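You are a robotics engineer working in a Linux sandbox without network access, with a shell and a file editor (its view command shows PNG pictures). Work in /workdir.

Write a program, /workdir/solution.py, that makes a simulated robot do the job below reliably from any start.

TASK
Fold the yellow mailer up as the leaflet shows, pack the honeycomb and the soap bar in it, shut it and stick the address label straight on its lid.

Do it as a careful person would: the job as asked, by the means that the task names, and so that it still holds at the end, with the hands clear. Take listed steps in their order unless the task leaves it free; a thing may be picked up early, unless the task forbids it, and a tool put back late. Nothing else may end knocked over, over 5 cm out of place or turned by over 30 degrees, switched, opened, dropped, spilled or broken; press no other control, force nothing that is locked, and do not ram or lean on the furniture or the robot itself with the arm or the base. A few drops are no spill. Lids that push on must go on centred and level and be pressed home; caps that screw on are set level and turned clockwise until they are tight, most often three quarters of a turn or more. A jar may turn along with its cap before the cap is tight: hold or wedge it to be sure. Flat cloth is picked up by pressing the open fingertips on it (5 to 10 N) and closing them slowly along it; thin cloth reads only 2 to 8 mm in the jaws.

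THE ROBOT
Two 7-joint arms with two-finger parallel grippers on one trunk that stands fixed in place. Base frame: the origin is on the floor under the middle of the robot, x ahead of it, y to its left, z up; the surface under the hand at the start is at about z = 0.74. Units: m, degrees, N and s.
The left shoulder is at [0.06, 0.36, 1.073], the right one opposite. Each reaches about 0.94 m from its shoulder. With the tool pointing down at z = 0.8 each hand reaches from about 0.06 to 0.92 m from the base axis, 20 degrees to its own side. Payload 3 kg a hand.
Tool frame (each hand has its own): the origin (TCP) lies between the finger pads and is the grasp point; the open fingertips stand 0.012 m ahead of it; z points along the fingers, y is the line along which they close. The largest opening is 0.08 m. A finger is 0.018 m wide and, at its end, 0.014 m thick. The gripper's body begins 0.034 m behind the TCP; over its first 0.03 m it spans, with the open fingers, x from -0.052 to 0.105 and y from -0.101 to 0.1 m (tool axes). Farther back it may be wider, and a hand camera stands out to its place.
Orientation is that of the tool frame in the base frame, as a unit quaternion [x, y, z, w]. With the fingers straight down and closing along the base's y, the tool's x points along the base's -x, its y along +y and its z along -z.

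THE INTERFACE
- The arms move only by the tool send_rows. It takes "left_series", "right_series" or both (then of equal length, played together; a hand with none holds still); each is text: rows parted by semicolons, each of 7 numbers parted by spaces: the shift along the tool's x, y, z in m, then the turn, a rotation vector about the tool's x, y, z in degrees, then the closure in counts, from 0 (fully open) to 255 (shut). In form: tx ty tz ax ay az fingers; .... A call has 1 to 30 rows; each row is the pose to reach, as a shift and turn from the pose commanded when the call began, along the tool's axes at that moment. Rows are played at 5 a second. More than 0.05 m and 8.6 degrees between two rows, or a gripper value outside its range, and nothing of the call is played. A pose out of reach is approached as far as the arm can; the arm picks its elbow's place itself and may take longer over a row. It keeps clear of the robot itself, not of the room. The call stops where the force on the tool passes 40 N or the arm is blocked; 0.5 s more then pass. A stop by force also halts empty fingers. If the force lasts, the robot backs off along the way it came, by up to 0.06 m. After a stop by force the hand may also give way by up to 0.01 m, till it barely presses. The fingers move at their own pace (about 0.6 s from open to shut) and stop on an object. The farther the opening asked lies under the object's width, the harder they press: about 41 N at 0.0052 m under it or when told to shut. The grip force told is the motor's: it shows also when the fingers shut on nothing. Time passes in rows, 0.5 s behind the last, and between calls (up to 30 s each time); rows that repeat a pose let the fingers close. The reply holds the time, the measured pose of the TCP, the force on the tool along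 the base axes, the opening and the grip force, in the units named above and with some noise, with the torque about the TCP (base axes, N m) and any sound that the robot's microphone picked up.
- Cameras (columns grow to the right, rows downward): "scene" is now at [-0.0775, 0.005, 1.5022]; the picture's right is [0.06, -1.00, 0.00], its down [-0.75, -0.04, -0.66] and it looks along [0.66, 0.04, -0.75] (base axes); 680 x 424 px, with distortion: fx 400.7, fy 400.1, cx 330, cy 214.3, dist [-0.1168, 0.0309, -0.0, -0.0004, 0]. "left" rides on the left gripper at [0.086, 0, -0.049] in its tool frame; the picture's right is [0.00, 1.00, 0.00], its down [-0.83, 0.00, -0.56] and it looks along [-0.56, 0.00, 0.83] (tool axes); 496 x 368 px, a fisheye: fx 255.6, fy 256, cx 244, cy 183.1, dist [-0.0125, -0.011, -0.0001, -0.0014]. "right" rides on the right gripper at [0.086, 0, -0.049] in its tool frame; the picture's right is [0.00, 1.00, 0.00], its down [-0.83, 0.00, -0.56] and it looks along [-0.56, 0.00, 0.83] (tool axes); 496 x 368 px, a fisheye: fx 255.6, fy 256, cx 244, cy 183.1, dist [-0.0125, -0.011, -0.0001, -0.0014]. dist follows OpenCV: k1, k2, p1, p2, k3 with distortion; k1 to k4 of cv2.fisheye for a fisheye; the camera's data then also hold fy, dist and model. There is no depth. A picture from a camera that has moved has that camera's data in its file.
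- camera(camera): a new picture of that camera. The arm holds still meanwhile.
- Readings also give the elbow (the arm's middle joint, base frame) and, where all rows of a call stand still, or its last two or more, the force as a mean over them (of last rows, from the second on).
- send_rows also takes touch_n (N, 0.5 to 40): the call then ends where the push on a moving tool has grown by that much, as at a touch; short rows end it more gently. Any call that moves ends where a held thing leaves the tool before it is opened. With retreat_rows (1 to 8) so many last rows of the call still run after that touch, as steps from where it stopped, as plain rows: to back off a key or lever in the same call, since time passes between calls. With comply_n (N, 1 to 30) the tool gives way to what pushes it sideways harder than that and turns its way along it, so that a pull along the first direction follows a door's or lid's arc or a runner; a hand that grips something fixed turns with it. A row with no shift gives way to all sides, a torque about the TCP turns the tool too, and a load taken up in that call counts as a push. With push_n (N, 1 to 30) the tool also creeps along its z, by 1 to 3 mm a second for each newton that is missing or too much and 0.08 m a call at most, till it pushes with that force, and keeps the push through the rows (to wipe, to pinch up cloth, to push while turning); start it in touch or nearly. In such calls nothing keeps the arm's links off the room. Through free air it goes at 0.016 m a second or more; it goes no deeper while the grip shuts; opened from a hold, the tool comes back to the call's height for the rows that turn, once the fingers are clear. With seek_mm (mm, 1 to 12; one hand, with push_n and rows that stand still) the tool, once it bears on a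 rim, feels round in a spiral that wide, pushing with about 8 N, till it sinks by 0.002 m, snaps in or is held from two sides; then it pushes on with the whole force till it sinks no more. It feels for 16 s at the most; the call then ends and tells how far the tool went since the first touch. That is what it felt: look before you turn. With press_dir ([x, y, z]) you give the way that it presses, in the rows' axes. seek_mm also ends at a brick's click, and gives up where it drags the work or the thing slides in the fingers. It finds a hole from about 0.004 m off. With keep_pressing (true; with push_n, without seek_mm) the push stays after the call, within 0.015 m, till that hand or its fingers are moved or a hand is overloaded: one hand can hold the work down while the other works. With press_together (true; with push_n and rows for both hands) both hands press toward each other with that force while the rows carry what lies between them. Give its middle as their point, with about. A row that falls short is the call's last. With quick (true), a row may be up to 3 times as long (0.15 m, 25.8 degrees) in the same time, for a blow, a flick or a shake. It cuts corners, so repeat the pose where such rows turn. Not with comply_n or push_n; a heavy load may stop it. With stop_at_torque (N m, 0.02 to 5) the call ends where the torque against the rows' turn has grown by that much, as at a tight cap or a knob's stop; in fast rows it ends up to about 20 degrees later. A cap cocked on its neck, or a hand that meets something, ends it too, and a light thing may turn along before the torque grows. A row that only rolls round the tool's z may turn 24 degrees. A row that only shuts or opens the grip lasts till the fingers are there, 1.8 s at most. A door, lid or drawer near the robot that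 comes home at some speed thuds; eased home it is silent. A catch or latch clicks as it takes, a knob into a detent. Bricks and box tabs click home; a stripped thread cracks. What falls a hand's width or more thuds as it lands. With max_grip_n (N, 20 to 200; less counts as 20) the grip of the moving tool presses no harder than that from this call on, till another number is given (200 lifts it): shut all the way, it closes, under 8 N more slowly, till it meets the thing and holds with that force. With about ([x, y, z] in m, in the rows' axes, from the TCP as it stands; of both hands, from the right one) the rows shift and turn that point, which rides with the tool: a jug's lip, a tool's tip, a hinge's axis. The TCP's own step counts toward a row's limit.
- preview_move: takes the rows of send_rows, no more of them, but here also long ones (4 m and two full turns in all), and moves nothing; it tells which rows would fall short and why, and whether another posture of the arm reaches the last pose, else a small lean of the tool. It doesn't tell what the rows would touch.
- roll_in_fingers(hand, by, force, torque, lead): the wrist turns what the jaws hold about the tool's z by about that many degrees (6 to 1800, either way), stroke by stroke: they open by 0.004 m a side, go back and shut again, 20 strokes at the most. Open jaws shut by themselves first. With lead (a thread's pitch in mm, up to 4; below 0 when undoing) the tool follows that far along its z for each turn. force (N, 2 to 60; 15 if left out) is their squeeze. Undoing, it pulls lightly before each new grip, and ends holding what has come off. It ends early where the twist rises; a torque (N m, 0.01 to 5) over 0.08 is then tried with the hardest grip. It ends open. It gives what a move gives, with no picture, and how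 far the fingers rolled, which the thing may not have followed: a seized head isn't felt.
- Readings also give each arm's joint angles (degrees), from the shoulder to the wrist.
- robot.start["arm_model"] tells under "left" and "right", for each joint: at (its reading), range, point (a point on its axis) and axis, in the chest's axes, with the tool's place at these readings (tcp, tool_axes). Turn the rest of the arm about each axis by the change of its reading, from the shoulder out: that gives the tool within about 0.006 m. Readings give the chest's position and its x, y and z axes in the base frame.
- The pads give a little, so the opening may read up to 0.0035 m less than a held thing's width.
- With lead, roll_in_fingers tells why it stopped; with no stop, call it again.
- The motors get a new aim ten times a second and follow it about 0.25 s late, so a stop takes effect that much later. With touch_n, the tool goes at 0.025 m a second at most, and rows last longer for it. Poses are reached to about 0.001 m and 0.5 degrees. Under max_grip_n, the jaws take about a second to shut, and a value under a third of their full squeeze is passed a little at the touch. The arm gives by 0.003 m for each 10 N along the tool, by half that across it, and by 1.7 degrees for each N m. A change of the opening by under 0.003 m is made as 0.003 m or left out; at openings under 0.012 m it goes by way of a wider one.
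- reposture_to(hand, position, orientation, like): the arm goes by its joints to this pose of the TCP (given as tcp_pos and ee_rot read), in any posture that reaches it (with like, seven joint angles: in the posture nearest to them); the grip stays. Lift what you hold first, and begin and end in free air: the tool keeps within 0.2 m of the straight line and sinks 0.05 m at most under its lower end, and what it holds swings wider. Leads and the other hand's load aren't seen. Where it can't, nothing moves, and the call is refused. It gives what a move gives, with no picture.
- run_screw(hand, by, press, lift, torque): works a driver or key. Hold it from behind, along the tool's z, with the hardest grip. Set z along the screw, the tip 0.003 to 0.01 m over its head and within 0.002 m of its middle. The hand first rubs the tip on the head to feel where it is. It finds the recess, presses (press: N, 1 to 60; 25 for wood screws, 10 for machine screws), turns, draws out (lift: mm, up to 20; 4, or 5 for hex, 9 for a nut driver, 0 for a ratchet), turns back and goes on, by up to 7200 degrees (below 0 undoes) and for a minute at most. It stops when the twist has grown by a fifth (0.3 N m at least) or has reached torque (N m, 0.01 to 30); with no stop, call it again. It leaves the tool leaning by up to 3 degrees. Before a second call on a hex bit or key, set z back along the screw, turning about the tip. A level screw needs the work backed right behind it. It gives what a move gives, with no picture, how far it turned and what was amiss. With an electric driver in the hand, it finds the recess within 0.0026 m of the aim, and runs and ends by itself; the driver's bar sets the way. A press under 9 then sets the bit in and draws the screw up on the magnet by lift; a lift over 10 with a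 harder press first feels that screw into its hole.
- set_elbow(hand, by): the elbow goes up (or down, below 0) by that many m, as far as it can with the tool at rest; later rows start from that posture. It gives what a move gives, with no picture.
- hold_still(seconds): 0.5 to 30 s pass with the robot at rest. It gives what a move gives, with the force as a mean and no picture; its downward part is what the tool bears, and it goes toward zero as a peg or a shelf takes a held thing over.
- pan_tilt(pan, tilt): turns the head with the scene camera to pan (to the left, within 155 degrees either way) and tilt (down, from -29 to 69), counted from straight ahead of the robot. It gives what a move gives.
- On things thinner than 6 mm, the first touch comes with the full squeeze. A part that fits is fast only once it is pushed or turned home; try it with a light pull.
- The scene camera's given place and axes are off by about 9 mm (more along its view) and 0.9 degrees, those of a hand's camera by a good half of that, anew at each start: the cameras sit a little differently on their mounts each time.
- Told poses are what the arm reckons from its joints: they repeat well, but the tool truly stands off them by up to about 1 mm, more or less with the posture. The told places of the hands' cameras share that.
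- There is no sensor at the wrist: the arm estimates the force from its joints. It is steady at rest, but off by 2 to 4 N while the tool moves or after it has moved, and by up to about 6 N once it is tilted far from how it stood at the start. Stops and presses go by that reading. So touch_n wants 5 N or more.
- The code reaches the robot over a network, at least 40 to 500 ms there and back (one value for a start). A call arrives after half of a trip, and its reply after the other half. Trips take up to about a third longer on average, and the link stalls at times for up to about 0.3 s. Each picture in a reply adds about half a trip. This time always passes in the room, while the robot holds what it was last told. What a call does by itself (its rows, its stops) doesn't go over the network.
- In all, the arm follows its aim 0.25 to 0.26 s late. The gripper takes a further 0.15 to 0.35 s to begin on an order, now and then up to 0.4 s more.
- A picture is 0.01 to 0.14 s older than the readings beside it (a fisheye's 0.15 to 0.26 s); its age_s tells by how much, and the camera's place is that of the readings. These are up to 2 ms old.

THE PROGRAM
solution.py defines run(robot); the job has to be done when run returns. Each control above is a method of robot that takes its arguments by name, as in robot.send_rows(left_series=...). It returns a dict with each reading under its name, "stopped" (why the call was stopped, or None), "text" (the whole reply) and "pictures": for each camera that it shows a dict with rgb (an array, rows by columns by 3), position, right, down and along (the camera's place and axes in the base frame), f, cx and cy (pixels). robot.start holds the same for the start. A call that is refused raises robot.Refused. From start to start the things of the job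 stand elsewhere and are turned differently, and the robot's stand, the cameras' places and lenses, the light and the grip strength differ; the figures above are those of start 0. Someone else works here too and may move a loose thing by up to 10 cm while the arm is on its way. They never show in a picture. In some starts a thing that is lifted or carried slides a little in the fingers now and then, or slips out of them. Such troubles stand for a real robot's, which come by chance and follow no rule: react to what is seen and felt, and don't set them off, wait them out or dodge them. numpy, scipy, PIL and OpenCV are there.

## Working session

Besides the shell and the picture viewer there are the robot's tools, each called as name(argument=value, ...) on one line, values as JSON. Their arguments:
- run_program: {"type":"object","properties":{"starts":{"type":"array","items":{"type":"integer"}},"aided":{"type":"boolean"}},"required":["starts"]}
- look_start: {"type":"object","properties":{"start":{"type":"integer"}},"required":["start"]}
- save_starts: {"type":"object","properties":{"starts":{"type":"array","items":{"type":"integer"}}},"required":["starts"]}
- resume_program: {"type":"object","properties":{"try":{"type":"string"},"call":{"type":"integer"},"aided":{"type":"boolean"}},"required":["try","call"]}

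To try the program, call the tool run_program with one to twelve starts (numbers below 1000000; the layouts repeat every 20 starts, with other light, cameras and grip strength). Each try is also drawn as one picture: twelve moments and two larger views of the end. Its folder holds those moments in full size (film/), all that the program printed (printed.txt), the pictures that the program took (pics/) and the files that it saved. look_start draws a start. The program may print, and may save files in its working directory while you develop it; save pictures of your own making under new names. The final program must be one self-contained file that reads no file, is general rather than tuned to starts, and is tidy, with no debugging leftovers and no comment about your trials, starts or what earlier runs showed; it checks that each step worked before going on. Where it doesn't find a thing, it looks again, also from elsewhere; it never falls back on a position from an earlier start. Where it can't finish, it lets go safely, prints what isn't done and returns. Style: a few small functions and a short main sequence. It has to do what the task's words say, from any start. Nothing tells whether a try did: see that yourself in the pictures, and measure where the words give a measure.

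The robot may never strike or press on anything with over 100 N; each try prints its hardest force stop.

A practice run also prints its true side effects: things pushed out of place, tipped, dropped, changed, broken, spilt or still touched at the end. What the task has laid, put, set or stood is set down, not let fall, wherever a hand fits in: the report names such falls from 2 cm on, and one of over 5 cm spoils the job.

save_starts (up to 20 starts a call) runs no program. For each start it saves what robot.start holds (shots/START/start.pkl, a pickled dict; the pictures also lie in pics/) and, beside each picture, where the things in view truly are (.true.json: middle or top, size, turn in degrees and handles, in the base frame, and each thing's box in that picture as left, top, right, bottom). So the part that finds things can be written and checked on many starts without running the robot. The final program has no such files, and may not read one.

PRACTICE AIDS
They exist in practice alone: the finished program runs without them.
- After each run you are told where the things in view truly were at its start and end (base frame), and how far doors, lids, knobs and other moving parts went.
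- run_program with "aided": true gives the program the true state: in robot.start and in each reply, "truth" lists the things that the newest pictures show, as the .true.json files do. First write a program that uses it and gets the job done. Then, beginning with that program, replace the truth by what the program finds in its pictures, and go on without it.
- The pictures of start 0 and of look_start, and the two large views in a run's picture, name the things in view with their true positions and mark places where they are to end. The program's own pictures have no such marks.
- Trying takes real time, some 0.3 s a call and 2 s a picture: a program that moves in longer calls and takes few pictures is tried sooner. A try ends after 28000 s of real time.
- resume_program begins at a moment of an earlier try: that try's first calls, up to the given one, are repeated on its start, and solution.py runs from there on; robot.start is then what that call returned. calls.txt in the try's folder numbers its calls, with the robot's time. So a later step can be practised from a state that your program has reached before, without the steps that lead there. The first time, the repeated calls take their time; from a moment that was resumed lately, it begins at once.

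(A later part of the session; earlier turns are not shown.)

```bash
cd /workdir && cat dev/lib0.py dev/lib1.py dev/lib2.py
```

```text
import numpy as np, json, time, os, sys
from scipy.spatial.transform import Rotation as Rot, Slerp
import cv2
np.set_printoptions(precision=4, suppress=True, linewidth=160)

def unit(v):
    v=np.asarray(v,float); return v/np.linalg.norm(v)
def frame(z, y):
    z=unit(z); y=np.asarray(y,float); y=unit(y-z*(y@z)); return np.column_stack([np.cross(y,z),y,z])
def rot(axis,deg): return Rot.from_rotvec(unit(axis)*np.radians(deg)).as_matrix()
DOWN=frame([0,0,-1],[0,1,0])

EZ=1.04
class Bot:
    keep=True
    def __init__(s, robot):
        s.r=robot; s.last=robot.start; s.cmd={}; s.grip={}
        for h in ('left','right'):
            s.sync(h); s.grip[h]=int(np.clip(round(255*(1-s.last[h+'_opening']/0.08)),0,255))
    def pose(s,h):
        return np.array(s.last[h+'_tcp_pos']), Rot.from_quat(s.last[h+'_ee_rot']).as_matrix()
    def sync(s,h): s.cmd[h]=s.pose(h)
    def interp(s,h,ways,step,astep):
        p,R=s.cmd[h]; out=[]; g=s.grip[h]
        for w in ways:
            q,Q=np.asarray(w[0],float),w[1]
            if len(w)>2: g=w[2]
            rv=Rot.from_matrix(R.T@Q).as_rotvec()
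            n=max(1,int(np.ceil(max(np.linalg.norm(q-p)/step,np.degrees(np.linalg.norm(rv))/astep))))
            for i in range(1,n+1): out.append((p+(q-p)*i/n,R@Rot.from_rotvec(rv*i/n).as_matrix(),g))
            p,R=q,Q
        return out
    def text(s,h,rows):
        p,R=s.cmd[h]
        return '; '.join(' '.join('%.5f'%v for v in np.r_[R.T@(q-p),Rot.from_matrix(R.T@Q).as_rotvec(degrees=True)])+' %d'%g for q,Q,g in rows)
    def go(s,step=0.04,astep=8,left=None,right=None,**kw):
        P={h:s.interp(h,w,step,astep) for h,w in (('left',left),('right',right)) if w}
        n=max(len(v) for v in P.values())
        for h in P: P[h]+= [P[h][-1]]*(n-len(P[h]))
        i=0
        while i<n:
            j=i+1
            while j<min(n,i+24) and all(Rot.from_matrix(s.cmd[h][1].T@P[h][j][1]).magnitude()<(0.4 if s.last[h+'_joint angles'][5]<60 else 0.8) for h in P): j+=1
            s.last=s.r.send_rows(**{h+'_series':s.text(h,P[h][i:j]) for h in P},**kw); i=j
            for h in P:
                q,Q,g=P[h][j-1]; s.cmd[h]=(q,Q); s.grip[h]=g
            if s.last['stopped']:
                for h in ('left','right'): s.sync(h)
                break
            if 'short by' in s.last['text']:
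                for h in ('left','right'):
                    if h+' hand out of reach' in s.last['text']: s.sync(h)
                break
            for h in P:
                e=s.last[h+'_elbow'][2]-EZ
                if s.keep and e>0.035 and s.last[h+'_joint angles'][5]<60: s.last=s.r.set_elbow(hand=h,by=-float(e))
        return s.last
TIP=0.012
JQ=[]
SHORT={'front wall':'F','back wall':'B','left front ear':'lfe','right front ear':'rfe','left back ear':'lbe','right back ear':'rbe','left outer wall':'Lo','left wall top':'Lt','left inner wall':'Li','right outer wall':'Ro','right wall top':'Rt','right inner wall':'Ri','lid':'lid','left lid wing':'lw','right lid wing':'rw','tuck flap':'tuck'}
def truth(r): return {t['name']:t for t in r.get('truth',[])}
HIDE=[]
def tstr(r):
    T=truth(r); s=' '.join('%s=%.0f'%(v,T['yellow mailer '+k]['now']) for k,v in SHORT.items() if v not in HIDE and 'yellow mailer '+k in T and abs(T['yellow mailer '+k]['now'])>=0.5)
    m=T.get('yellow mailer')
    if m: s+=' | %s y%.0f t%.0f'%(m['centre'],m['yaw'],m['tilt'])
    return s
class Box:
    def __init__(s,x,y,yaw,z=0.74):
        s.o=np.array([x,y,z]); s.R=rot([0,0,1],yaw); s.yaw=yaw
    def p(s,u,v,w): return s.o+s.R@np.array([u,v,w])/1000
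    def inv(s,p): return s.R.T@(np.asarray(p)-s.o)*1000
    def tip(s,uvw,z=(0,0,-1),y=(1,0,0),g=None):
        R=s.R@frame(z,y); p=s.p(*uvw)-R[:,2]*TIP
        return (p,R) if g is None else (p,R,g)
def true_box(r):
    T=truth(r); m=T['yellow mailer']; yaw=m['yaw']; c=np.array(m['centre'])
    a=T.get('yellow mailer left outer wall'); b=T.get('yellow mailer right outer wall')
    if a and b:
        d=np.array(b['pivot'])-np.array(a['pivot']); y2=np.degrees(np.arctan2(d[1],d[0])); y2=yaw+(y2-yaw+180)%360-180
        yaw=np.clip(y2,yaw-.5,yaw+.5); c=(c+np.array(a['pivot'])+np.array(b['pivot']))/3
    return Box(c[0],c[1],yaw)
def show(b,B,tag,hands=('left','right')):
    r=b.last; s='%-8s t%.0f '%(tag,r['t'])
    for h in hands:
        p,R=b.pose(h); s+='%s%s F%s '%(h[0],np.round(B.inv(p+R[:,2]*TIP),1).tolist(),np.round(B.R.T@np.array(r[h+'_contact_force']),1).tolist())
    print(s,tstr(r))
    ex=[l for l in r['text'].split('\n') if not any(l.startswith(k) for k in ('t:','left_','right_','chest','head','left joints allow','right joints allow'))]
    if ex: print('      !',' / '.join(ex)[:400])
def lean(az,deg):
    """tool z for a hand that leans by deg toward azimuth az (box frame)"""
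    a,d=np.radians(az),np.radians(deg); return (-np.sin(d)*np.cos(a),-np.sin(d)*np.sin(a),-np.cos(d))
def show2(b,B,tag,h):
    r=b.last; p,R=b.pose(h); e=Rot.from_matrix(R@b.cmd[h][1].T).as_rotvec(degrees=True)
    print('   ',tag,h,'rot err',np.round(B.R.T@e,2).tolist(),'pos err',np.round(B.R.T@(p-b.cmd[h][0])*1000,1).tolist(),'M',np.round(B.R.T@np.array(r[h+'_moment']),2).tolist(),'q',r[h+'_joint angles'])
def sind(a): return np.sin(np.radians(a))
def cosd(a): return np.cos(np.radians(a))
def hand(az,lam,cam=0):
    """tool axes in the box frame: leaning lam toward azimuth az, camera turned cam from that side"""
    d=np.array([cosd(az),sind(az),0]); z=np.array(lean(az,lam)); x=d*cosd(lam)-np.array([0,0,1])*sind(lam)
    x=rot(-z,cam)@x
    return np.column_stack([x,np.cross(z,x),z])
def at(B,pt,H,off=(0,0,12),g=None):
    R=B.R@H; p=B.p(*pt)-R@np.array(off)/1000
    return (p,R) if g is None else (p,R,g)
def where(b,B,h,off=(0,0,12)):
    p,R=b.pose(h); return B.inv(p+R@np.array(off)/1000)
def sh(b,B,tag):
    r=b.last; s='%-7s'%tag
    for h in ('left','right'):
        p,R=b.pose(h); s+=' %s e%s F%s'%(h[0],np.round(B.R.T@(p-b.cmd[h][0])*1000).astype(int).tolist(),np.round(B.R.T@np.array(r[h+'_contact_force'])).astype(int).tolist())
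    print(s.replace(', ',','),tstr(r),flush=True)
    if JQ: print('      q',*[np.round(r[h+'_joint angles']).astype(int).tolist() for h in JQ])
    ex=[l for l in r['text'].split('\n') if not any(l.startswith(k) for k in ('t:','left_','right_','chest','head','left joints allow','right joints allow','stops so far'))]
    if ex: print('      !',' / '.join(ex)[:300])

def tilt(E,lam=0): return rot((1,0,0),90-E)@hand(0,lam)
def ang(b,n): return truth(b.last)['yellow mailer '+n]['now']
def wall(s,E,lam=0): return rot((1,0,0),90-E)@hand(0 if s>0 else 180,lam)
def look(b):
    b.last=dict(b.last,truth=b.r.camera(camera='scene')['truth']); return true_box(b.last)
def edge(Bk,F,push=0):
    e=np.array([61.5-123*cosd(Bk)-62*cosd(Bk+F),123*sind(Bk)+62*sind(Bk+F)]); return e+push*unit(np.array([61.5,0])-e)
def repost(b,h,p,R,like):
    b.last=b.r.reposture_to(hand=h,position=[float(x) for x in p],orientation=[float(x) for x in Rot.from_matrix(R).as_quat()],like=like); b.sync(h)
def home(b):
    for h,s in (('left',1),('right',-1)): repost(b,h,(0.5,0.4*s,1.0),rot((0,0,1),-90)@hand(90+90*s,0),[-104,54,106,140,-54,72,-55])
def lag(b,h): return b.pose(h)[0]-b.cmd[h][0]
def feel(b,h,goal,n=5):
    """move toward goal till something stops the hand; True if it did"""
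    d=unit(goal[0]-b.cmd[h][0])
    for _ in range(4):
        b.go(step=0.002,touch_n=n,**{h:[goal]})
        if not b.last['stopped']: return False
        p=b.pose(h)[0]; k=(p-goal[0])@d+0.002
        b.go(**{h:[(goal[0]+d*k,goal[1])]*2})
        if -lag(b,h)@d>0.001: return True
    return False
HH=hand(0,22); LOW=(9,0,12); GU=-30
def lift_front(b,B):
    hv=190
    def lp(v,w,E=87,g=None,o=80): return at(B,(GU,v,w),wall(-1,E),(0,-o/2,12),g)
    def pt(t):
        v,w=edge(39*t,14*t**.5,P+t); return lp(v,W+w,np.interp(t,[0,.3,1],[87,74,66]))
    def cmd(): return B.inv(b.cmd['left'][0]+b.cmd['left'][1]@[0,-0.04,0.012])
    b.go(right=[at(B,(GU,hv,150),HH,LOW,255),at(B,(GU,hv,12),HH,LOW)],left=[lp(-128,150,87,0),lp(-128,4)])
    for _ in range(3):
        creep(b,'left',lp(-128,-6))
        W=where(b,B,'left',(0,-40,12))[2]+0.3
        b.go(step=0.003,right=[at(B,(GU,hv,-5),HH,LOW)],left=[lp(-128,W+1),lp(-125,W+.5),lp(-123,W)])
        creep(b,'left',lp(-108,W),0.002,0.0042); P=cmd()[1]+123.5
        b.go(step=0.012,left=[pt(x) for x in (.01,.04,.1,.2,.3)]); sh(b,B,'catch W%.1f P%.1f'%(W,P))
        if (B.R.T@lag(b,'left'))[1]<-0.002: break
        b.go(left=[lp(-130,35),lp(-128,4)])
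    b.go(step=0.012,left=[pt(x) for x in np.linspace(.3,1,11)[1:]]); sh(b,B,'lift')
    b.go(step=0.02,left=[pt(x) for x in (.85,.7,.55,.4)]+[lp(-135,35,62),lp(-135,11,58),lp(-116,11,58)]); sh(b,B,'back')
    creep(b,'left',lp(-88,11,58),0.003); v=cmd()[1]; sh(b,B,'under %.0f'%v)
    b.go(step=0.008,left=[lp(v+2,27,58)])
    b.go(step=0.008,right=[at(B,(GU,hv,8),HH,LOW)])
    b.go(left=[lp(v+2,27,58,255*(1-o/80)) for o in (64,48,32,20,10,0,0,0,0)]); sh(b,B,'grip'); print(b.last['left_opening'],b.last['left_finger_force'])
    b.go(right=[at(B,(GU,hv,60),HH,LOW)])
    return b.last['left_opening']>0.001
def gp(B,s,be,E,g=None,dr=0): return at(B,(GU,61.5-(123-dr)*cosd(be)-s*cosd(E),1.5+(123-dr)*sind(be)+s*sind(E)),wall(-1,E),(0,0,0),g)
def fold_back(b,B):
    b.go(step=0.02,left=[gp(B,58,0,60)])
    creep(b,'left',gp(B,35,0,60),0.002); sh(b,B,'touch')
    s=(where(b,B,'left',(0,0,0))[2]-0.7)/sind(60); print('s',s)
    b.go(left=[gp(B,s,0,60)],right=[at(B,(45,200,60),HH,LOW),at(B,(45,200,12),HH,LOW)])
    b.go(step=0.004,right=[at(B,(45,200,-4),HH,LOW)]); sh(b,B,'hold')
    def EE(x): return 60+x*.4
    b0=0
    for be in (30,60,80,100):
        b.go(step=0.01,left=[gp(B,s,x,EE(x),dr=3) for x in range(b0+5,be+1,5)]); sh(b,B,'b%d'%be); b0=be
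        if 'short by' in b.last['text']: return
    b.go(right=[at(B,(45,200,30),HH,LOW),at(B,(200,200,100),HH,LOW),at(B,(330,100,220),HH,LOW)]); sh(b,B,'free')
    for be in (115,130,145,155):
        b.go(step=0.01,left=[gp(B,s,x,EE(x),dr=4) for x in range(b0+5,be+1,5)]); sh(b,B,'b%d'%be); b0=be
        if b.last['stopped']: break
    b.go(step=0.01,left=[gp(B,s,x,EE(x),dr=1) for x in range(b0-5,84,-5)]); sh(b,B,'back')
    b.go(step=0.01,left=[gp(B,s,x,56+x*.42) for x in range(80,-1,-5)]); sh(b,B,'down')
    b.go(left=[gp(B,s,0,x) for x in range(60,91,5)]); sh(b,B,'up')
    return s
def creep(b,h,goal,step=0.0015,give=0.002):
    p=b.cmd[h][0]; d=unit(goal[0]-p); n=int(np.ceil(np.linalg.norm(goal[0]-p)/step))
    for i in range(1,n+1):
        b.go(**{h:[(p+(goal[0]-p)*i/n,goal[1])]})
        if -lag(b,h)@d>give or b.last['stopped']: return True
    return False
def hold_pose(B,s,E=90,roll=0,g=None,d=44,back=0):
    """hand s (+1 right) on the front wall; the box rolled onto its far side crease by roll"""
    Q=rot((0,1,0),-s*roll); o=np.array([-s*88.5,0,1.5]); H=Q@wall(s,E,25)
    return at(B,o+Q@(np.array([s*55,-61.5-d*cosd(E),1.5+d*sind(E)])-o),H,(0,0,back),g)
def ear_pose(B,s,a,back,wallang=90,r=40,h=42,lam=30,az=0):
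    """shut fingertip of hand s against an ear folded to a"""
    k=np.hypot(9*sind(a),14*cosd(a))+3
    x=85+r*cosd(a)+k*sind(a); t=r*sind(a)-k*cosd(a)
    v=61.5+h*cosd(wallang)-t*sind(wallang); w=1.5+h*sind(wallang)+t*cosd(wallang)
    return at(B,(s*x,v if back else -v,w),hand(az if s>0 else 180-az,lam),(0,0,12))
```

```bash
cd /workdir && cat dev/lib3.py dev/lib4.py; cat dev/s1.py
```

```text
def mir(s,az,lam,cam=0): return hand(az if s>0 else 180-az,lam,cam*s)
def earpt(s,a,back,wa,r,h,t=0):
    x=85+r*cosd(a)+t*sind(a); n=r*sind(a)-t*cosd(a)
    v=61.5+h*cosd(wa)-n*sind(wa); w=1.5+h*sind(wa)+n*cosd(wa)
    return np.array([s*x,v if back else -v,w])
def ear_tip(B,s,a,back,wa,r,h,H,dw=0):
    p=earpt(s,a,back,wa,r,h); n=earpt(s,a,back,wa,r,h,1)-p
    c=np.array([[x,y,0] for x in(-9,9) for y in(-14,14)])@H.T
    return at(B,p+n*(1.5-(c@n).min())+[0,0,dw],H,g=255)
H2=hand(45,30)
def swing_back(b,B,s,top=135):
    def EE(x): return 60+x*.4
    b.go(step=0.01,left=[gp(B,s,x,EE(x),dr=3) for x in range(5,106,5)]); sh(b,B,'b105')
    b.go(right=[at(B,(55,210,30),H2,LOW),at(B,(200,210,100),H2,LOW),at(B,(330,100,220),HH,LOW)]); sh(b,B,'free')
    b.go(step=0.01,left=[gp(B,s,x,EE(x),dr=4) for x in range(110,top+1,5)]); sh(b,B,'top')
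    b.go(step=0.01,left=[gp(B,s,x,EE(x),dr=1) for x in range(top-5,84,-5)]+[gp(B,s,x,56+x*.42) for x in range(80,-1,-5)]); sh(b,B,'down')
def still(b,t): b.last=b.r.hold_still(seconds=t)
def front_ear(b,B,s,wa,top=115):
    h='right' if s>0 else 'left'; H=mir(s,-20,28,0)
    def e(a,dw=0,r=42): return ear_tip(B,s,a,False,wa,r,42,H,dw)
    b.go(**{h:[at(B,(s*200,-110,140),H,g=255),at(B,(s*175,-110,40),H),e(-15)]})
    b.go(step=0.01,**{h:[e(a) for a in range(-5,top+1,10)]}); still(b,4); sh(b,B,'fe')
    b.go(step=0.015,**{h:[e(a) for a in range(top-10,40,-10)]+[e(40,90)]}); sh(b,B,'fe off')
def back_ear(b,B,s,wa,top=115):
    h='right' if s>0 else 'left'
    def e(a,dw=0,r=48): return ear_tip(B,s,a,True,wa,r,38,mir(s,-38,np.interp(a,[0,110],[37,28]),-35),dw)
    p,R,g=e(-12); d=B.R@np.array([s*0.04,0,0])
    b.go(**{h:[(p+d+[0,0,0.08],R),(p+d,R)]}); b.go(step=0.01,**{h:[(p,R)]}); sh(b,B,'be in')
    b.go(step=0.01,**{h:[e(a,0,np.interp(a,[0,60],[48,42])) for a in range(-5,56,10)]}); sh(b,B,'be55')
    b.go(step=0.01,**{h:[e(a,0,42) for a in range(65,top+1,10)]}); still(b,4); sh(b,B,'be')
    b.go(step=0.015,**{h:[e(a,0,42) for a in range(top-10,40,-10)]+[(e(45,0,42)[0]+d*.5+[0,0,0.09],R)]}); sh(b,B,'be off')
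import copy
def rolled(B,s,roll,piv=.1515):
    """box frame after side s has been raised by roll about the other side's crease"""
    C=copy.copy(B); Q=rot((0,1,0),-s*roll); o=np.array([-s*piv,0,0]); C.R=B.R@Q; C.o=B.o+B.R@(o-Q@o); return C
def peek(b,cam): b.last=dict(b.last,truth=b.r.camera(camera=cam)['truth'])
def fgrip(B,s,u,E,g=None,lam=25,d=42,up=0): return at(B,(u,-61.5-d*cosd(E),1.5+d*sind(E)+up),wall(s,E,lam),(0,0,0),g)
def mom(b,B,h): return np.round(B.R.T@np.array(b.last[h+'_moment']),2).tolist()
def d2(a): return np.array([cosd(a),sind(a)])
def jaws(B,s,pin,pout,v,cam=1):
    """open hand with its two pads' tip corners at (u,w) pin and pout; camera toward the front"""
    y=np.array([s*(pout[0]-pin[0]),0,pout[1]-pin[1]]); o=np.linalg.norm(y); y/=o
    z=np.array([y[2]*s,0,-y[0]*s]); x=np.array([0,-cam,0.]); m=(np.array(pin)+pout)/2
    return at(B,(s*m[0],v,m[1]),np.column_stack([x,np.cross(z,x),z]),(0,0,12),int(np.clip(255*(1-o/80),0,255)))
def roll_pts(psi,tho=90):
    ell=44
    T=np.array([88.5,1.5])+63*d2(tho)+7*d2((tho+psi)/2); c=T+ell*d2(psi)+1.5*d2(psi-90)
    tilt=np.interp(psi,[150,180,230,270],[28,22,8,0])
    if psi<180+tilt*-1: c=c+14*d2(-tilt)
    o=60 if psi<=150 else (90.5-c[0])/cosd(tilt)+np.interp(psi,[150,170],[16,0])
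    return c,c+o*d2(-tilt)
KB=np.array([(-12,54,34,0,39),(25,54,34,0,39),(60,48,36,-15,35),(90,46,40,-42,26),(115,45,42,-62,20),(135,45,43,-72,18)])
def be_pose(B,s,a,wa):
    r,h,az,lam=[np.interp(a,KB[:,0],KB[:,i]) for i in (1,2,3,4)]
    return ear_tip(B,s,a,True,wa,r,h,mir(s,az,lam))
def back_ear(b,B,s,wa0,wa1,top=120):
    h='right' if s>0 else 'left'
    def e(a): return be_pose(B,s,a,np.interp(a,[0,70],[wa0,wa1]))
    p,R,g=e(-14); d=B.R@np.array([s*0.04,0,0])
    b.go(**{h:[(p+d+[0,0,0.08],R,255)]}); elbow(b,h); b.go(**{h:[(p+d,R)]}); b.go(step=0.01,**{h:[(p,R)]}); sh(b,B,'be in')
    b.go(step=0.01,**{h:[e(a) for a in range(-5,56,10)]}); sh(b,B,'be55')
    b.go(step=0.01,**{h:[e(a) for a in range(65,96,10)]}); sh(b,B,'be95')
    b.go(step=0.01,**{h:[e(a) for a in range(100,top+1,5)]}); still(b,5); sh(b,B,'be')
    p,R,g=e(85)
    b.go(step=0.015,**{h:[e(a) for a in range(top-10,84,-10)]+[(p+d*.6,R),(p+d+[0,0,0.09],R)]}); sh(b,B,'be off')
def heel(B,s,dv=0,w=31,g=None,E=96,lam=10,u=80): return at(B,(s*u,-60.3+dv,w),wall(s,E,lam),(0,0,0),g)
def side(s): return 'right' if s>0 else 'left'
def front_ear(b,B,s,wa,top=130):
    h=side(s); H=mir(s,-38,28)
    def e(a,dw=0,r=44): return ear_tip(B,s,a,False,wa,r,42,H,dw)
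    b.go(**{h:[at(B,(s*175,-95,130),H,g=255),e(-15,50),e(-15)]})
    b.go(step=0.01,**{h:[e(a) for a in range(-5,top-5,10)]+[e(top)]}); still(b,5); sh(b,B,'fe')
    b.go(step=0.015,**{h:[e(a) for a in range(top-10,55,-10)]+[e(55,80)]}); sh(b,B,'fe off')
def lift_flap(b,B,s,hp,piv=.1515,top=75,ro0=14,la0=34):
    h,o=side(s),side(-s)
    def fl(th,roll,lam,out=0):
        C=rolled(B,s,roll,piv); lb=lam+roll; e=np.array([88.5+(130+out)*cosd(th),1.5+(130+out)*sind(th)])
        k=max(90-lb,th); c=e-18*np.array([cosd(k),sind(k)])
        return at(C,(s*c[0],-10,c[1]),mir(s,0,lb),(-9,0,12),255)
    p,R,_=fl(0,ro0,la0,20)
    b.go(**{h:[(p+[0,0,0.07],R,255)]}); elbow(b,h)
    b.go(step=0.01,astep=2,**{o:[hp(rolled(B,s,ro0,piv))]}); sh(b,B,'rolled')
    b.go(step=0.01,**{h:[(p,R),fl(0,ro0,la0)]}); sh(b,B,'under')
    for a,z in ((0,15),(15,30),(30,top)):
        T=np.linspace(a,z,int((z-a)/2.5)+1)[1:]; ro=np.interp(T,[0,5,35],[ro0,ro0,0]); la=np.interp(T,[0,60,100],[la0,30,15])
        b.go(**{o:[hp(rolled(B,s,r,piv)) for r in ro],h:[fl(t,r,l,-t/20) for t,r,l in zip(T,ro,la)]}); sh(b,B,'th%d'%z)
    still(b,3)
    b.go(step=0.02,**{h:[fl(t,0,30) for t in range(top-10,20,-10)]+[(fl(25,0,30,25)[0]+[0,0,0.0],fl(25,0,30)[1])]}); sh(b,B,'flap off')
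def roll_in(b,B,s):
    h=side(s)
    def rp(psi,tho=90): return jaws(B,s,*roll_pts(psi,tho),0)
    p,R,g=rp(35,35)
    b.go(**{h:[(p+B.R@[s*0.03,0,0],R,64),(p,R)]}); sh(b,B,'turned')
    b.go(step=0.015,**{h:[rp(p,t) for p,t in ((48,44),(60,52),(80,62),(100,72),(115,79),(130,85),(140,87),(150,88))]}); sh(b,B,'150')
    for psi in (180,210,240,255,270):
        b.go(step=0.005,**{h:[rp(x) for x in range(psi-(25 if psi<250 else 10),psi+1,5)]+[rp(psi)]}); sh(b,B,'%d o%.0f f%.0f'%(psi,b.last[h+'_opening']*1000,b.last[h+'_finger_force']))

def elbow(b,h,z=EZ):
    e=b.last[h+'_elbow'][2]
    if abs(e-z)>0.02: b.last=b.r.set_elbow(hand=h,by=float(z-e))

def pinch(B,s,w,o,v=0,u=85.5): return at(B,(s*u,v,w),hand(-90,0),(0,0,12),int(255*(1-o/80)))

OUT=[-70,85,90,135,-60,60,-40]
def set_heel(b,B,s):
    h=side(s)
    b.go(step=0.01,**{h:[heel(B,s,30,50,10)]}); b.go(step=0.003,**{h:[heel(B,s,30,36)]}); sh(b,B,'land')
    b.go(step=0.003,**{h:[heel(B,s,15,33),heel(B,s,0,31)]+[heel(B,s,g=255)]*6}); sh(b,B,'heel')
KB=np.array([(-12,54,34,0,39),(25,54,34,0,39),(60,48,36,-15,35),(90,46,40,-42,26),(115,40,44,-62,20),(135,35,46,-72,20),(155,32,47,-72,20)])
def heard(b): return ''.join(l for l in b.last['text'].split('\n') if 'heard' in l).count('click')
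def click_home(b,B,s):
    h=side(s); n=0
    def pn(w,o): return pinch(B,s,w,o)
    for o in (11,20):
        for w in np.arange(20,9,-1.5):
            b.go(**{h:[pn(w,o)]*2}); n+=heard(b); sh(b,B,'w%.0f o%.0f'%(w,b.last[h+'_opening']*1000))
            if n>=2 or lag(b,h)[2]>0.008 or b.last['stopped']: break
        if n>=2: break
        b.go(**{h:[pn(23,o)]*2}); b.go(**{h:[pn(23,0)]*5}); n+=heard(b); sh(b,B,'tight'); b.go(**{h:[pn(23,20)]*3})
    b.go(**{h:[pn(22,30)]*3+[pn(90,30)]}); sh(b,B,'clicks %d'%n)
    return n>=2
HINGE=np.array([0,62.5,64.])
def lid_axes(phi): return np.array([0,-cosd(phi),sind(phi)]),np.array([0,-sind(phi),-cosd(phi)])
def tip_on(B,p,m,H,g=255):
    """shut fingertip touching the card at mid-plane point p from the side of normal m"""
    c=np.array([[x,y,0] for x in(-9,9) for y in(-14,14)])@H.T; k=c@m
    wgt=np.exp(-(k-k.min())/4); q=wgt@c/wgt.sum()
    return at(B,p-q+m*(1.5-k.min()+q@m),H,g=g)
def wing_tip(B,s,phi,a,r=38,d=80,lam=45):
    e,n=lid_axes(phi); U=np.array([s,0,0.])
    return tip_on(B,HINGE+d*e+U*(77+r*cosd(a))+n*r*sind(a),U*sind(a)-n*cosd(a),mir(s,np.interp(a,[0,80],[25,0]),lam))
WP=[(122,0),(110,0),(100,5),(88,20),(82,35),(80,50),(82,70),(82,85),(80,93),(70,95),(55,95),(45,93),(35,92)]
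def pack(b,B,c,yaw,width,tall,u,w):
    h='left'; yaw=(yaw-120+90)%180-90+120
    R=rot((0,0,1),yaw)@hand(0,0); G=Box(c[0],c[1],yaw)
    def g(z,o=None): return at(G,(0,0,z),hand(0,0),g=None if o is None else int(255*(1-o/80)))
    b.go(left=[g(120,80)]); elbow(b,h); b.go(left=[g(40)]); b.go(step=0.01,left=[g(tall-10)])
    b.go(left=[g(tall-10,0)]*8,max_grip_n=20); o=b.last['left_opening']*1000; print('grip',o,b.last['left_finger_force'])
    def q(z,o=None): return at(B,(u,5,z),hand(-90,0),g=None if o is None else int(255*(1-o/80)))
    b.go(left=[g(130),at(B,(-190,-20,130),hand(-110,0)),at(B,(u,-20,130),hand(-90,0)),q(100)]); b.go(step=0.01,left=[q(w)]); sh(b,B,'in')
    b.go(left=[q(w,o+7)]*4); b.go(step=0.02,left=[q(100),at(B,(u,-20,130),hand(-90,0)),at(B,(-190,-20,130),hand(-110,0))],max_grip_n=200); sh(b,B,'out')
KW=np.array([(-25,44,18,45),(20,44,18,45),(60,42,-5,40),(90,40,-30,38),(120,38,-50,43),(165,36,-66,50)])
def wing_tip(B,s,phi,a,d=74):
    r,az,lam=[np.interp(a,KW[:,0],KW[:,i]) for i in (1,2,3)]
    e,n=lid_axes(phi); U=np.array([s,0,0.])
    return tip_on(B,HINGE+d*e+U*(77+r*cosd(a))+n*r*sind(a),U*sind(a)-n*cosd(a),mir(s,az,lam))
def tuck_grip(B,s,phi,a=0,g=None,press=0,back=0,u=35,lam=15):
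    e,n=lid_axes(phi); t,_=lid_axes(phi-a)
    return at(B,HINGE+(120-press)*e+(40+back)*t+[s*u,0,0],wall(s,phi-a,lam),(0,0,0),g)
def vee(B,phi,a,r=32,d=32,gap=0,s=1,u=0):
    """jaws astride the tuck's crease"""
    e,n=lid_axes(phi); t,m=lid_axes(phi-a); c=HINGE+120*e
    p=c-d*e-1.5*n; q=c+r*t-1.5*m; y=unit(p-q); o=np.linalg.norm(p-q)+gap
    H=frame(np.cross([1,0,0],-y),-y*s)
    return at(B,(p+q)/2+[u,0,0],H,g=int(np.clip(255*(1-o/80),0,255)))

def off(B,x,d): return (x[0]+B.R@np.array(d)/1000,)+tuple(x[1:])
def hold_tuck(b,B,s,phi=98,u=35,lam=15):
    h=side(s)
    def t(g=None,press=0,back=0): return tuck_grip(B,s,phi,0,g,press,back,u,lam)
    b.go(**{h:[off(B,t(0,0,60),(s*130,-30,0)),t(0,0,60)]}); elbow(b,h); b.go(step=0.02,**{h:[t()]})
    b.go(**{h:[t(g) for g in (60,120,160,200,230,255,255,255)]}); b.go(**{h:[t(255,2)]*2}); sh(b,B,'strut'); print(b.last[h+'_opening'])
def fold_wing(b,B,s,phi=98,top=162):
    h=side(s); w=lambda a:wing_tip(B,s,phi,a)
    b.go(**{h:[off(B,w(-22),(s*60,0,30))]}); elbow(b,h); b.go(step=0.02,**{h:[w(-22)]}); peek(b,'scene')
    for a,z in ((-10,40),(50,100),(110,top)):
        b.go(step=0.01,**{h:[w(x) for x in range(a,z,10)]+[w(z)]}); sh(b,B,'w%d'%z)
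    still(b,6); b.go(step=0.015,**{h:[w(x) for x in range(top-10,69,-10)]+[off(B,w(70),(s*70,0,20))]}); sh(b,B,'w off')
def drop_tuck(b,B,s,phi=98,a=0,u=35,lam=15):
    h=side(s); t=lambda g,back:tuck_grip(B,s,phi,a,g,0,back,u,lam)
    b.go(**{h:[t(100,0)]*4+[t(100,50),off(B,t(100,50),(s*170,-30,0))]})
def rear(B,phi,d,psi,o,s=1):
    """open hand whose rear fingertip lies on the lid"""
    e,n=lid_axes(phi); y=np.array([0,cosd(psi),sind(psi)]); H=frame(np.cross([1,0,0],-y),-y*s)
    return at(B,HINGE+d*e-1.5*n-y*o/2,H,g=int(255*(1-o/80)))

def fold_tuck(b,B):
    def t(phi,a,g=None,press=2,back=0): return tuck_grip(B,1,phi,a,g,press,back,10,10)
    b.keep=False
    b.go(step=0.01,right=[t(np.interp(a,[0,60,120],[98,110,130]),a,None,1) for a in range(10,121,10)]); sh(b,B,'t120')
    still(b,6)
    b.go(step=0.01,right=[t(np.interp(a,[70,120],[100,130]),a,None,1) for a in range(110,64,-10)]); sh(b,B,'back')
    b.go(right=[t(100,70,150,0)]*4+[t(100,70,150,0,45)]); b.keep=True
def shut_lid(b,B):
    b.go(right=[off(B,b.cmd['right'],(0,0,90)),off(B,rear(B,112,108,-15,80),(0,-10,70))]); elbow(b,'right')
    b.go(step=0.02,right=[rear(B,112,108,-15,80)]); peek(b,'scene'); sh(b,B,'over')
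    bad=lambda:np.linalg.norm(lag(b,'right'))>0.003 or b.last['stopped']
    for P in ((105,95,85,75),(70,65),(58,50)):
        b.go(step=0.008,right=[rear(B,p,np.interp(p,[50,95],[90,108]),-12,80) for p in P]); sh(b,B,'p%d'%P[-1])
        if bad(): return
    for phi,a,r in ((50,66,38),(46,85,36),(42,100,34),(36,114,32),(28,114,32),(21,112,32)):
        b.go(step=0.004,right=[vee(B,phi,a,r,30)]*4); sh(b,B,'v%d %d'%(phi,a))
        if np.linalg.norm(lag(b,'right'))>0.003: return
    for phi,psi,o in ((20,15,44),(17,5,60),(10,0,70),(4,0,70),(0,0,70),(-1.5,0,70)):
        b.go(step=0.004,right=[rear(B,phi,92,psi,o)]*3); sh(b,B,'r%d'%phi)
        if np.linalg.norm(lag(b,'right'))>0.006: break
    still(b,5); b.go(step=0.005,right=[rear(B,20,92,0,70)]); b.go(right=[at(B,(200,0,220),hand(0,0))]); still(b,3); peek(b,'scene'); sh(b,B,'free')

def press_wall(b,B,w=60.5):
    f=lambda w:at(B,(-93,0,w),hand(180,15),g=255)
    b.go(left=[off(B,f(90),(-60,0,40)),f(72)]); b.go(step=0.003,left=[f(w)]*2); sh(b,B,'pw')
def press_wall(b,B):
    f=lambda w:at(B,(-92,0,w),hand(180,40),g=255)
    b.go(left=[off(B,f(90),(-60,0,40)),f(72)]); elbow(b,'left'); creep(b,'left',f(52),0.002,0.0035); sh(b,B,'pw'); print(where(b,B,'left'))
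import pickle
def run(robot):
    rig=Rig(robot); out={}
    def pic(tag,cam):
        rig.wait(.5); r=robot.camera(camera=cam); out[tag]=(r['pictures'][cam],r['truth']); pickle.dump(out,open('survey.pkl','wb')); return {t['name']:t for t in r['truth']}
    rig.reply=robot.pan_tilt(pan=0,tilt=52)
    for arm in rig.arms:
        arm.go(arm.here.moved(w=max(0,330-arm.here.p[2]))); arm.swing_to(tip((520,420,330),leaning()))
    T=pic('scene','scene'); m=T['yellow mailer']; B=on_table(m['centre'][0]*1000,m['centre'][1]*1000,m['yaw'])
    mid=B.points((0,60,0))
    for arm in rig.arms:
        rig.frame=on_table(*mid[:2])
        for i,a in enumerate((-70,-10,50)):
            try: arm.go(tip((105*cos(a),105*sin(a),280),leaning(a)))
            except Trouble as e: print(a,e,arm.reading('joint angles'))
            pic('%s%d'%(arm.name,i),arm.name)
        for n in (('honeycomb','soap bar') if arm is rig.left else ('address label',)):
            t=T[n]; rig.frame=on_table(t['centre'][0]*1000,t['centre'][1]*1000,-90,t['foot_top_z'][1]*1000-740)
            try: arm.go(tip((0,0,200),leaning(-20)),tip((-10,0,110),leaning(-20)))
            except Trouble as e: print(n,e,arm.reading('joint angles'))
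            pic(n,arm.name)
        rig.frame=on_table(0,0)
        try: arm.go(tip((520,420,330),leaning()))
        except Trouble as e: print('rest',e,arm.reading('joint angles'))
    if m['centre'][0]>.47: return
    for arm in rig.arms:
        for y in (0,100,200):
            s=''
            for E,lam in ((75,0),(75,25),(65,0),(65,25),(55,0),(55,25)):
                rig.frame=on_table(190+95,y); arm.sync(); P=[tip((30,-128,200),astride(E,lam),80,(0,40,12)),tip((30,-128,-10),astride(E,lam),80,(0,40,12))]
                t=robot.preview_move(**{arm.name+'_series':arm.series([arm.world(p) for p in P])})['text']
                k=re.findall(r'row \d: ([^;]*); short by ([\d.]*)',t); s+=' | '+(' '.join(a[-14:]+' '+b for a,b in k[-1:]) or 'ok')
            print(arm.name,y,s)
    print(t)
import re
```

```bash
cd /workdir && for f in e22 e24 e29 e31 e32 e37 e38 e40; do echo "#### $f"; cat dev/$f.py; done
```

```text
#### e22
def run(robot):
    b=Bot(robot); home(b)
    B=look(b)
    if not lift_front(b,B): return
    b.go(step=0.02,left=[gp(B,58,0,60)])
    creep(b,'left',gp(B,30,0,60),0.002)
    s=(where(b,B,'left',(0,0,0))[2]-0.7)/sind(60); print('s',s)
    b.go(left=[gp(B,s,0,60)],right=[at(B,(55,210,60),H2,LOW),at(B,(55,210,10),H2,LOW)])
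    b.go(step=0.004,right=[at(B,(55,210,-3),H2,LOW)])
    EE=lambda x:60+x*.4
    b.go(step=0.02,left=[gp(B,s,x,EE(x),dr=3) for x in range(5,106,5)])
    b.go(right=[at(B,(55,210,30),H2,LOW),at(B,(200,210,150),H2,LOW),at(B,(330,100,260),HH,LOW)])
    b.go(step=0.02,left=[gp(B,s,x,EE(x),dr=4) for x in range(110,136,5)]); still(b,10); sh(b,B,'top')
    b.go(step=0.02,left=[gp(B,s,x,EE(x),dr=2) for x in range(130,-1,-5)]); sh(b,B,'down')
    b.go(left=[gp(B,s,0,112)]); still(b,10); sh(b,B,'F112')
    b.go(left=[gp(B,s,0,63)]); b.go(left=[gp(B,s,0,63,150)]*4); sh(b,B,'open')
#### e24
def run(robot):
    b=Bot(robot); b.grip['left']=255; b.grip['right']=255; JQ.append('right')
    B=Box(0.47,0.15,-90)
    b.go(step=0.015,left=[fgrip(B,-1,-55,63,d=44,up=1),fgrip(B,-1,-55,63,d=44)]); look(b); sh(b,B,'moved')
    back_ear(b,B,1,63,78,130)
    peek(b,'scene'); sh(b,B,'seen')
    b.go(left=[fgrip(B,-1,-55,90,d=44)],right=[heel(B,1,32,100,10)]); 
    b.go(step=0.01,right=[heel(B,1,32,42)]); sh(b,B,'above')
    b.go(step=0.002,right=[heel(B,1,32,34)]); sh(b,B,'land')
    for dv,w in ((22,33),(12,32),(0,30.5)):
        b.go(step=0.003,right=[heel(B,1,dv,w)]); sh(b,B,'drag%d'%dv)
    b.go(right=[heel(B,1,g=255)]*6); sh(b,B,'shut'); print(b.last['right_opening'])
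    b.go(left=[fgrip(B,-1,-55,90,150,d=44)]*4+[fgrip(B,-1,-55,90,d=44,up=80)]); peek(b,'left'); peek(b,'scene'); sh(b,B,'free')
#### e29
def run(robot):
    b=Bot(robot); b.grip['left']=255; b.grip['right']=255
    B=Box(0.47,0.15,-90)
    b.go(right=[at(B,(180,-30,200),hand(0,10))])
    repost(b,'right',*at(B,(180,-30,200),hand(0,10)),OUT); elbow(b,'right')
    b.go(left=[fgrip(B,-1,-55,90,d=44)],right=[heel(B,1,30,100,10)])
    set_heel(b,B,1)
    b.go(left=[fgrip(B,-1,-55,90,150,d=44)]*4+[fgrip(B,-1,-55,90,d=44,up=80),at(B,(-170,-60,180),hand(180,0))]); sh(b,B,'free')
    repost(b,'left',*at(B,(-220,0,180),hand(180,10)),OUT); sh(b,B,'repost')
    back_ear(b,B,-1,88,88,150)
    front_ear(b,B,-1,91,145)
    lift_flap(b,B,-1,lambda C:heel(C,1,g=255),top=85)
    if ang(b,'left outer wall')<20: return
    roll_in(b,B,-1)
#### e31
def run(robot):
    b=Bot(robot); b.grip['right']=255
    B=Box(0.471,0.148,-90)
    def hp(C,g=255,up=0): return fgrip(C,-1,-55,90,g,lam=18,d=46,up=up)
    b.go(left=[pinch(B,-1,100,30),hp(B,150,70)]); elbow(b,'left')
    b.go(left=[hp(B,150)]); b.go(left=[hp(B)]*5); sh(b,B,'hold')
    b.go(right=[heel(B,1,0,34,10)]*4+[heel(B,1,0,110,10),at(B,(200,-30,170),hand(0,10))]); sh(b,B,'free')
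    back_ear(b,B,1,88,88,150)
    front_ear(b,B,1,91,138)
    lift_flap(b,B,1,hp,piv=.09,top=80)
    if ang(b,'right outer wall')<20: return
    roll_in(b,B,1)
    click_home(b,B,1)
    b.go(left=[hp(B,150)]*4+[hp(B,150,100)]); look(b); sh(b,B,'end')
#### e32
def run(robot):
    b=Bot(robot); B=Box(0.472,0.148,-90)
    b.go(right=[pinch(B,1,150,30),at(B,(250,-60,200),hand(0,10))],left=[at(B,(-120,-60,170),hand(180,10))])
    pack(b,B,(0.651,0.3),115,55,21,-25,22)
    peek(b,'scene')
    pack(b,B,(0.652,0.439),99,45,18,29,25.5)
    B=look(b); T=truth(b.last)
    for n in ('honeycomb','soap bar'): print(n,T.get(n))
    print(B.o,B.yaw)
#### e37
HIDE+='F B lfe rfe lbe rbe Lo Lt Li Ro Ri'.split()
def run(robot):
    b=Bot(robot); B=look(b)
    hp=lambda C,g,up=0:fgrip(C,-1,-10,90,g,lam=0,d=48,up=up)
    b.go(left=[at(B,(-150,-100,150),hand(180,0)),hp(B,140,70),hp(B,140)]+[hp(B,255)]*4)
    B=Box(0.53,0.08,-90); b.go(step=0.01,left=[hp(B,255)]); b.go(left=[hp(B,140)]*3+[hp(B,140,70),at(B,(-200,-80,200),hand(180,10))])
    B=look(b)
    b.go(right=[at(B,(150,-60,150),hand(-90,0)),pinch(B,1,100,24),pinch(B,1,25,24)]); b.go(step=0.002,right=[pinch(B,1,15,24)]); sh(b,B,'press'); b.go(right=[pinch(B,1,100,24),at(B,(200,-90,170),hand(-90,0)),at(B,(260,-60,200),hand(0,10))]); B=look(b); sh(b,B,'press')
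    hold_tuck(b,B,-1); fold_wing(b,B,1); drop_tuck(b,B,-1)
    hold_tuck(b,B,1,u=10,lam=10); fold_wing(b,B,-1)
    b.go(left=[at(B,(-280,-40,220),hand(180,10))])
    fold_tuck(b,B); B=look(b); shut_lid(b,B)
#### e38
HIDE+='F B lfe rfe lbe rbe Lo Lt Li Ro Ri Rt'.split()
def run(robot):
    b=Bot(robot); b.grip['right']=255; b.grip['left']=255; B=Box(0.521,0.08,-89)
    b.cmd['right']=tuck_grip(B,1,98,0,None,2,0,10,10)
    press_wall(b,B)
    fold_tuck(b,B); shut_lid(b,B)
    b.go(left=[at(B,(-200,0,150),hand(180,20))]); still(b,3); peek(b,'scene'); sh(b,B,'end')
#### e40
HIDE+='F B lfe rfe lbe rbe Lo Lt Li Ro Ri Rt lw rw tuck lid'.split()
def run(robot):
    b=Bot(robot); b.last=b.r.hold_still(seconds=.5); b.sync('left'); b.sync('right'); b.keep=False
    L=Box(0.489,-0.282,-93,0.815); B=Box(0.518,0.079,-89); T=Box(*B.p(14,2,0)[:2],B.yaw,0.805)
    def g(L,o=0,up=0,dv=0,E=45,r=20): return at(L,(-35,dv-16.7-r*cosd(E),r*sind(E)+up),wall(-1,E,10),(0,0,12),int(255*(1-o/80)))
    def p(tag,cam='right',h='right'):
        peek(b,cam); T=truth(b.last); t=T.get('address label',{}); f=T.get('yellow mailer',{})
        print(tag,np.round(L.R.T@lag(b,h)*1000),np.round(L.R.T@b.last[h+'_contact_force']),t.get('centre'),t.get('foot_top_z'),t.get('tilt'),t.get('yaw'),f.get('centre'),f.get('yaw'),T.get('yellow mailer lid',{}).get('now'),'STOP' if b.last['stopped'] else '','short' if 'short' in b.last['text'] else '',heard(b) or '')
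    repost(b,'right',*g(L,0,130,-30)[:2],[-20,40,40,150,-90,90,-100])
    b.go(right=[g(L,26,-14,-33),g(L,26,-14,-20)]); b.go(step=0.006,right=[g(L,26,-14,-3),g(L,26)]); b.go(right=[g(L)]*5)
    b.go(step=0.004,right=[g(L,E=e) for e in range(50,91,5)]+[g(L,0,8,0,90)]*2)
    if lag(b,'right')[2]<-0.003: return
    b.go(step=0.015,right=[g(L,0,40,10,80),g(L,0,110,30,80)])
    arc=lambda a,E:g(T,0,66.7*sind(a),66.7*(1-cosd(a)),E)
    b.go(right=[g(T,0,110,56,80),g(T,0,75,56,80)]); p('over','scene')
    b.go(step=0.004,right=[arc(81,80)]*2); p('touch','scene')
    b.go(step=0.006,right=[arc(a,np.interp(a,[0,80],[45,80])) for a in range(75,-1,-5)]); p('down','scene')
    f=lambda w:at(T,(-5,33,w),hand(120,35),g=255)
    b.go(left=[off(T,f(80),(-150,50,0)),f(60),f(12)]); creep(b,'left',f(-10),0.002,0.0035); p('hold','scene','left')
    b.go(right=[g(T,12)]*4); b.go(step=0.003,right=[g(T,12,r=45)]); p('away','scene'); b.go(right=[g(T,12,100,-60),at(B,(250,-60,200),hand(0,10))]); p('off','scene')
    for u,v in ((0,0),(-35,0),(-35,-35),(0,-35),(35,-35),(35,0),(35,35),(-35,35)):
        f=lambda w:at(T,(u,v,w),hand(180,0),g=255)
        b.go(left=[off(T,b.cmd['left'],(0,0,20)),f(20),f(5)]); b.go(step=0.002,left=[f(-3)]*2); p('p%d %d'%(u,v),'left','left')
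    b.go(left=[f(100)]); still(b,3); p('end','scene'); print(T.o)
```

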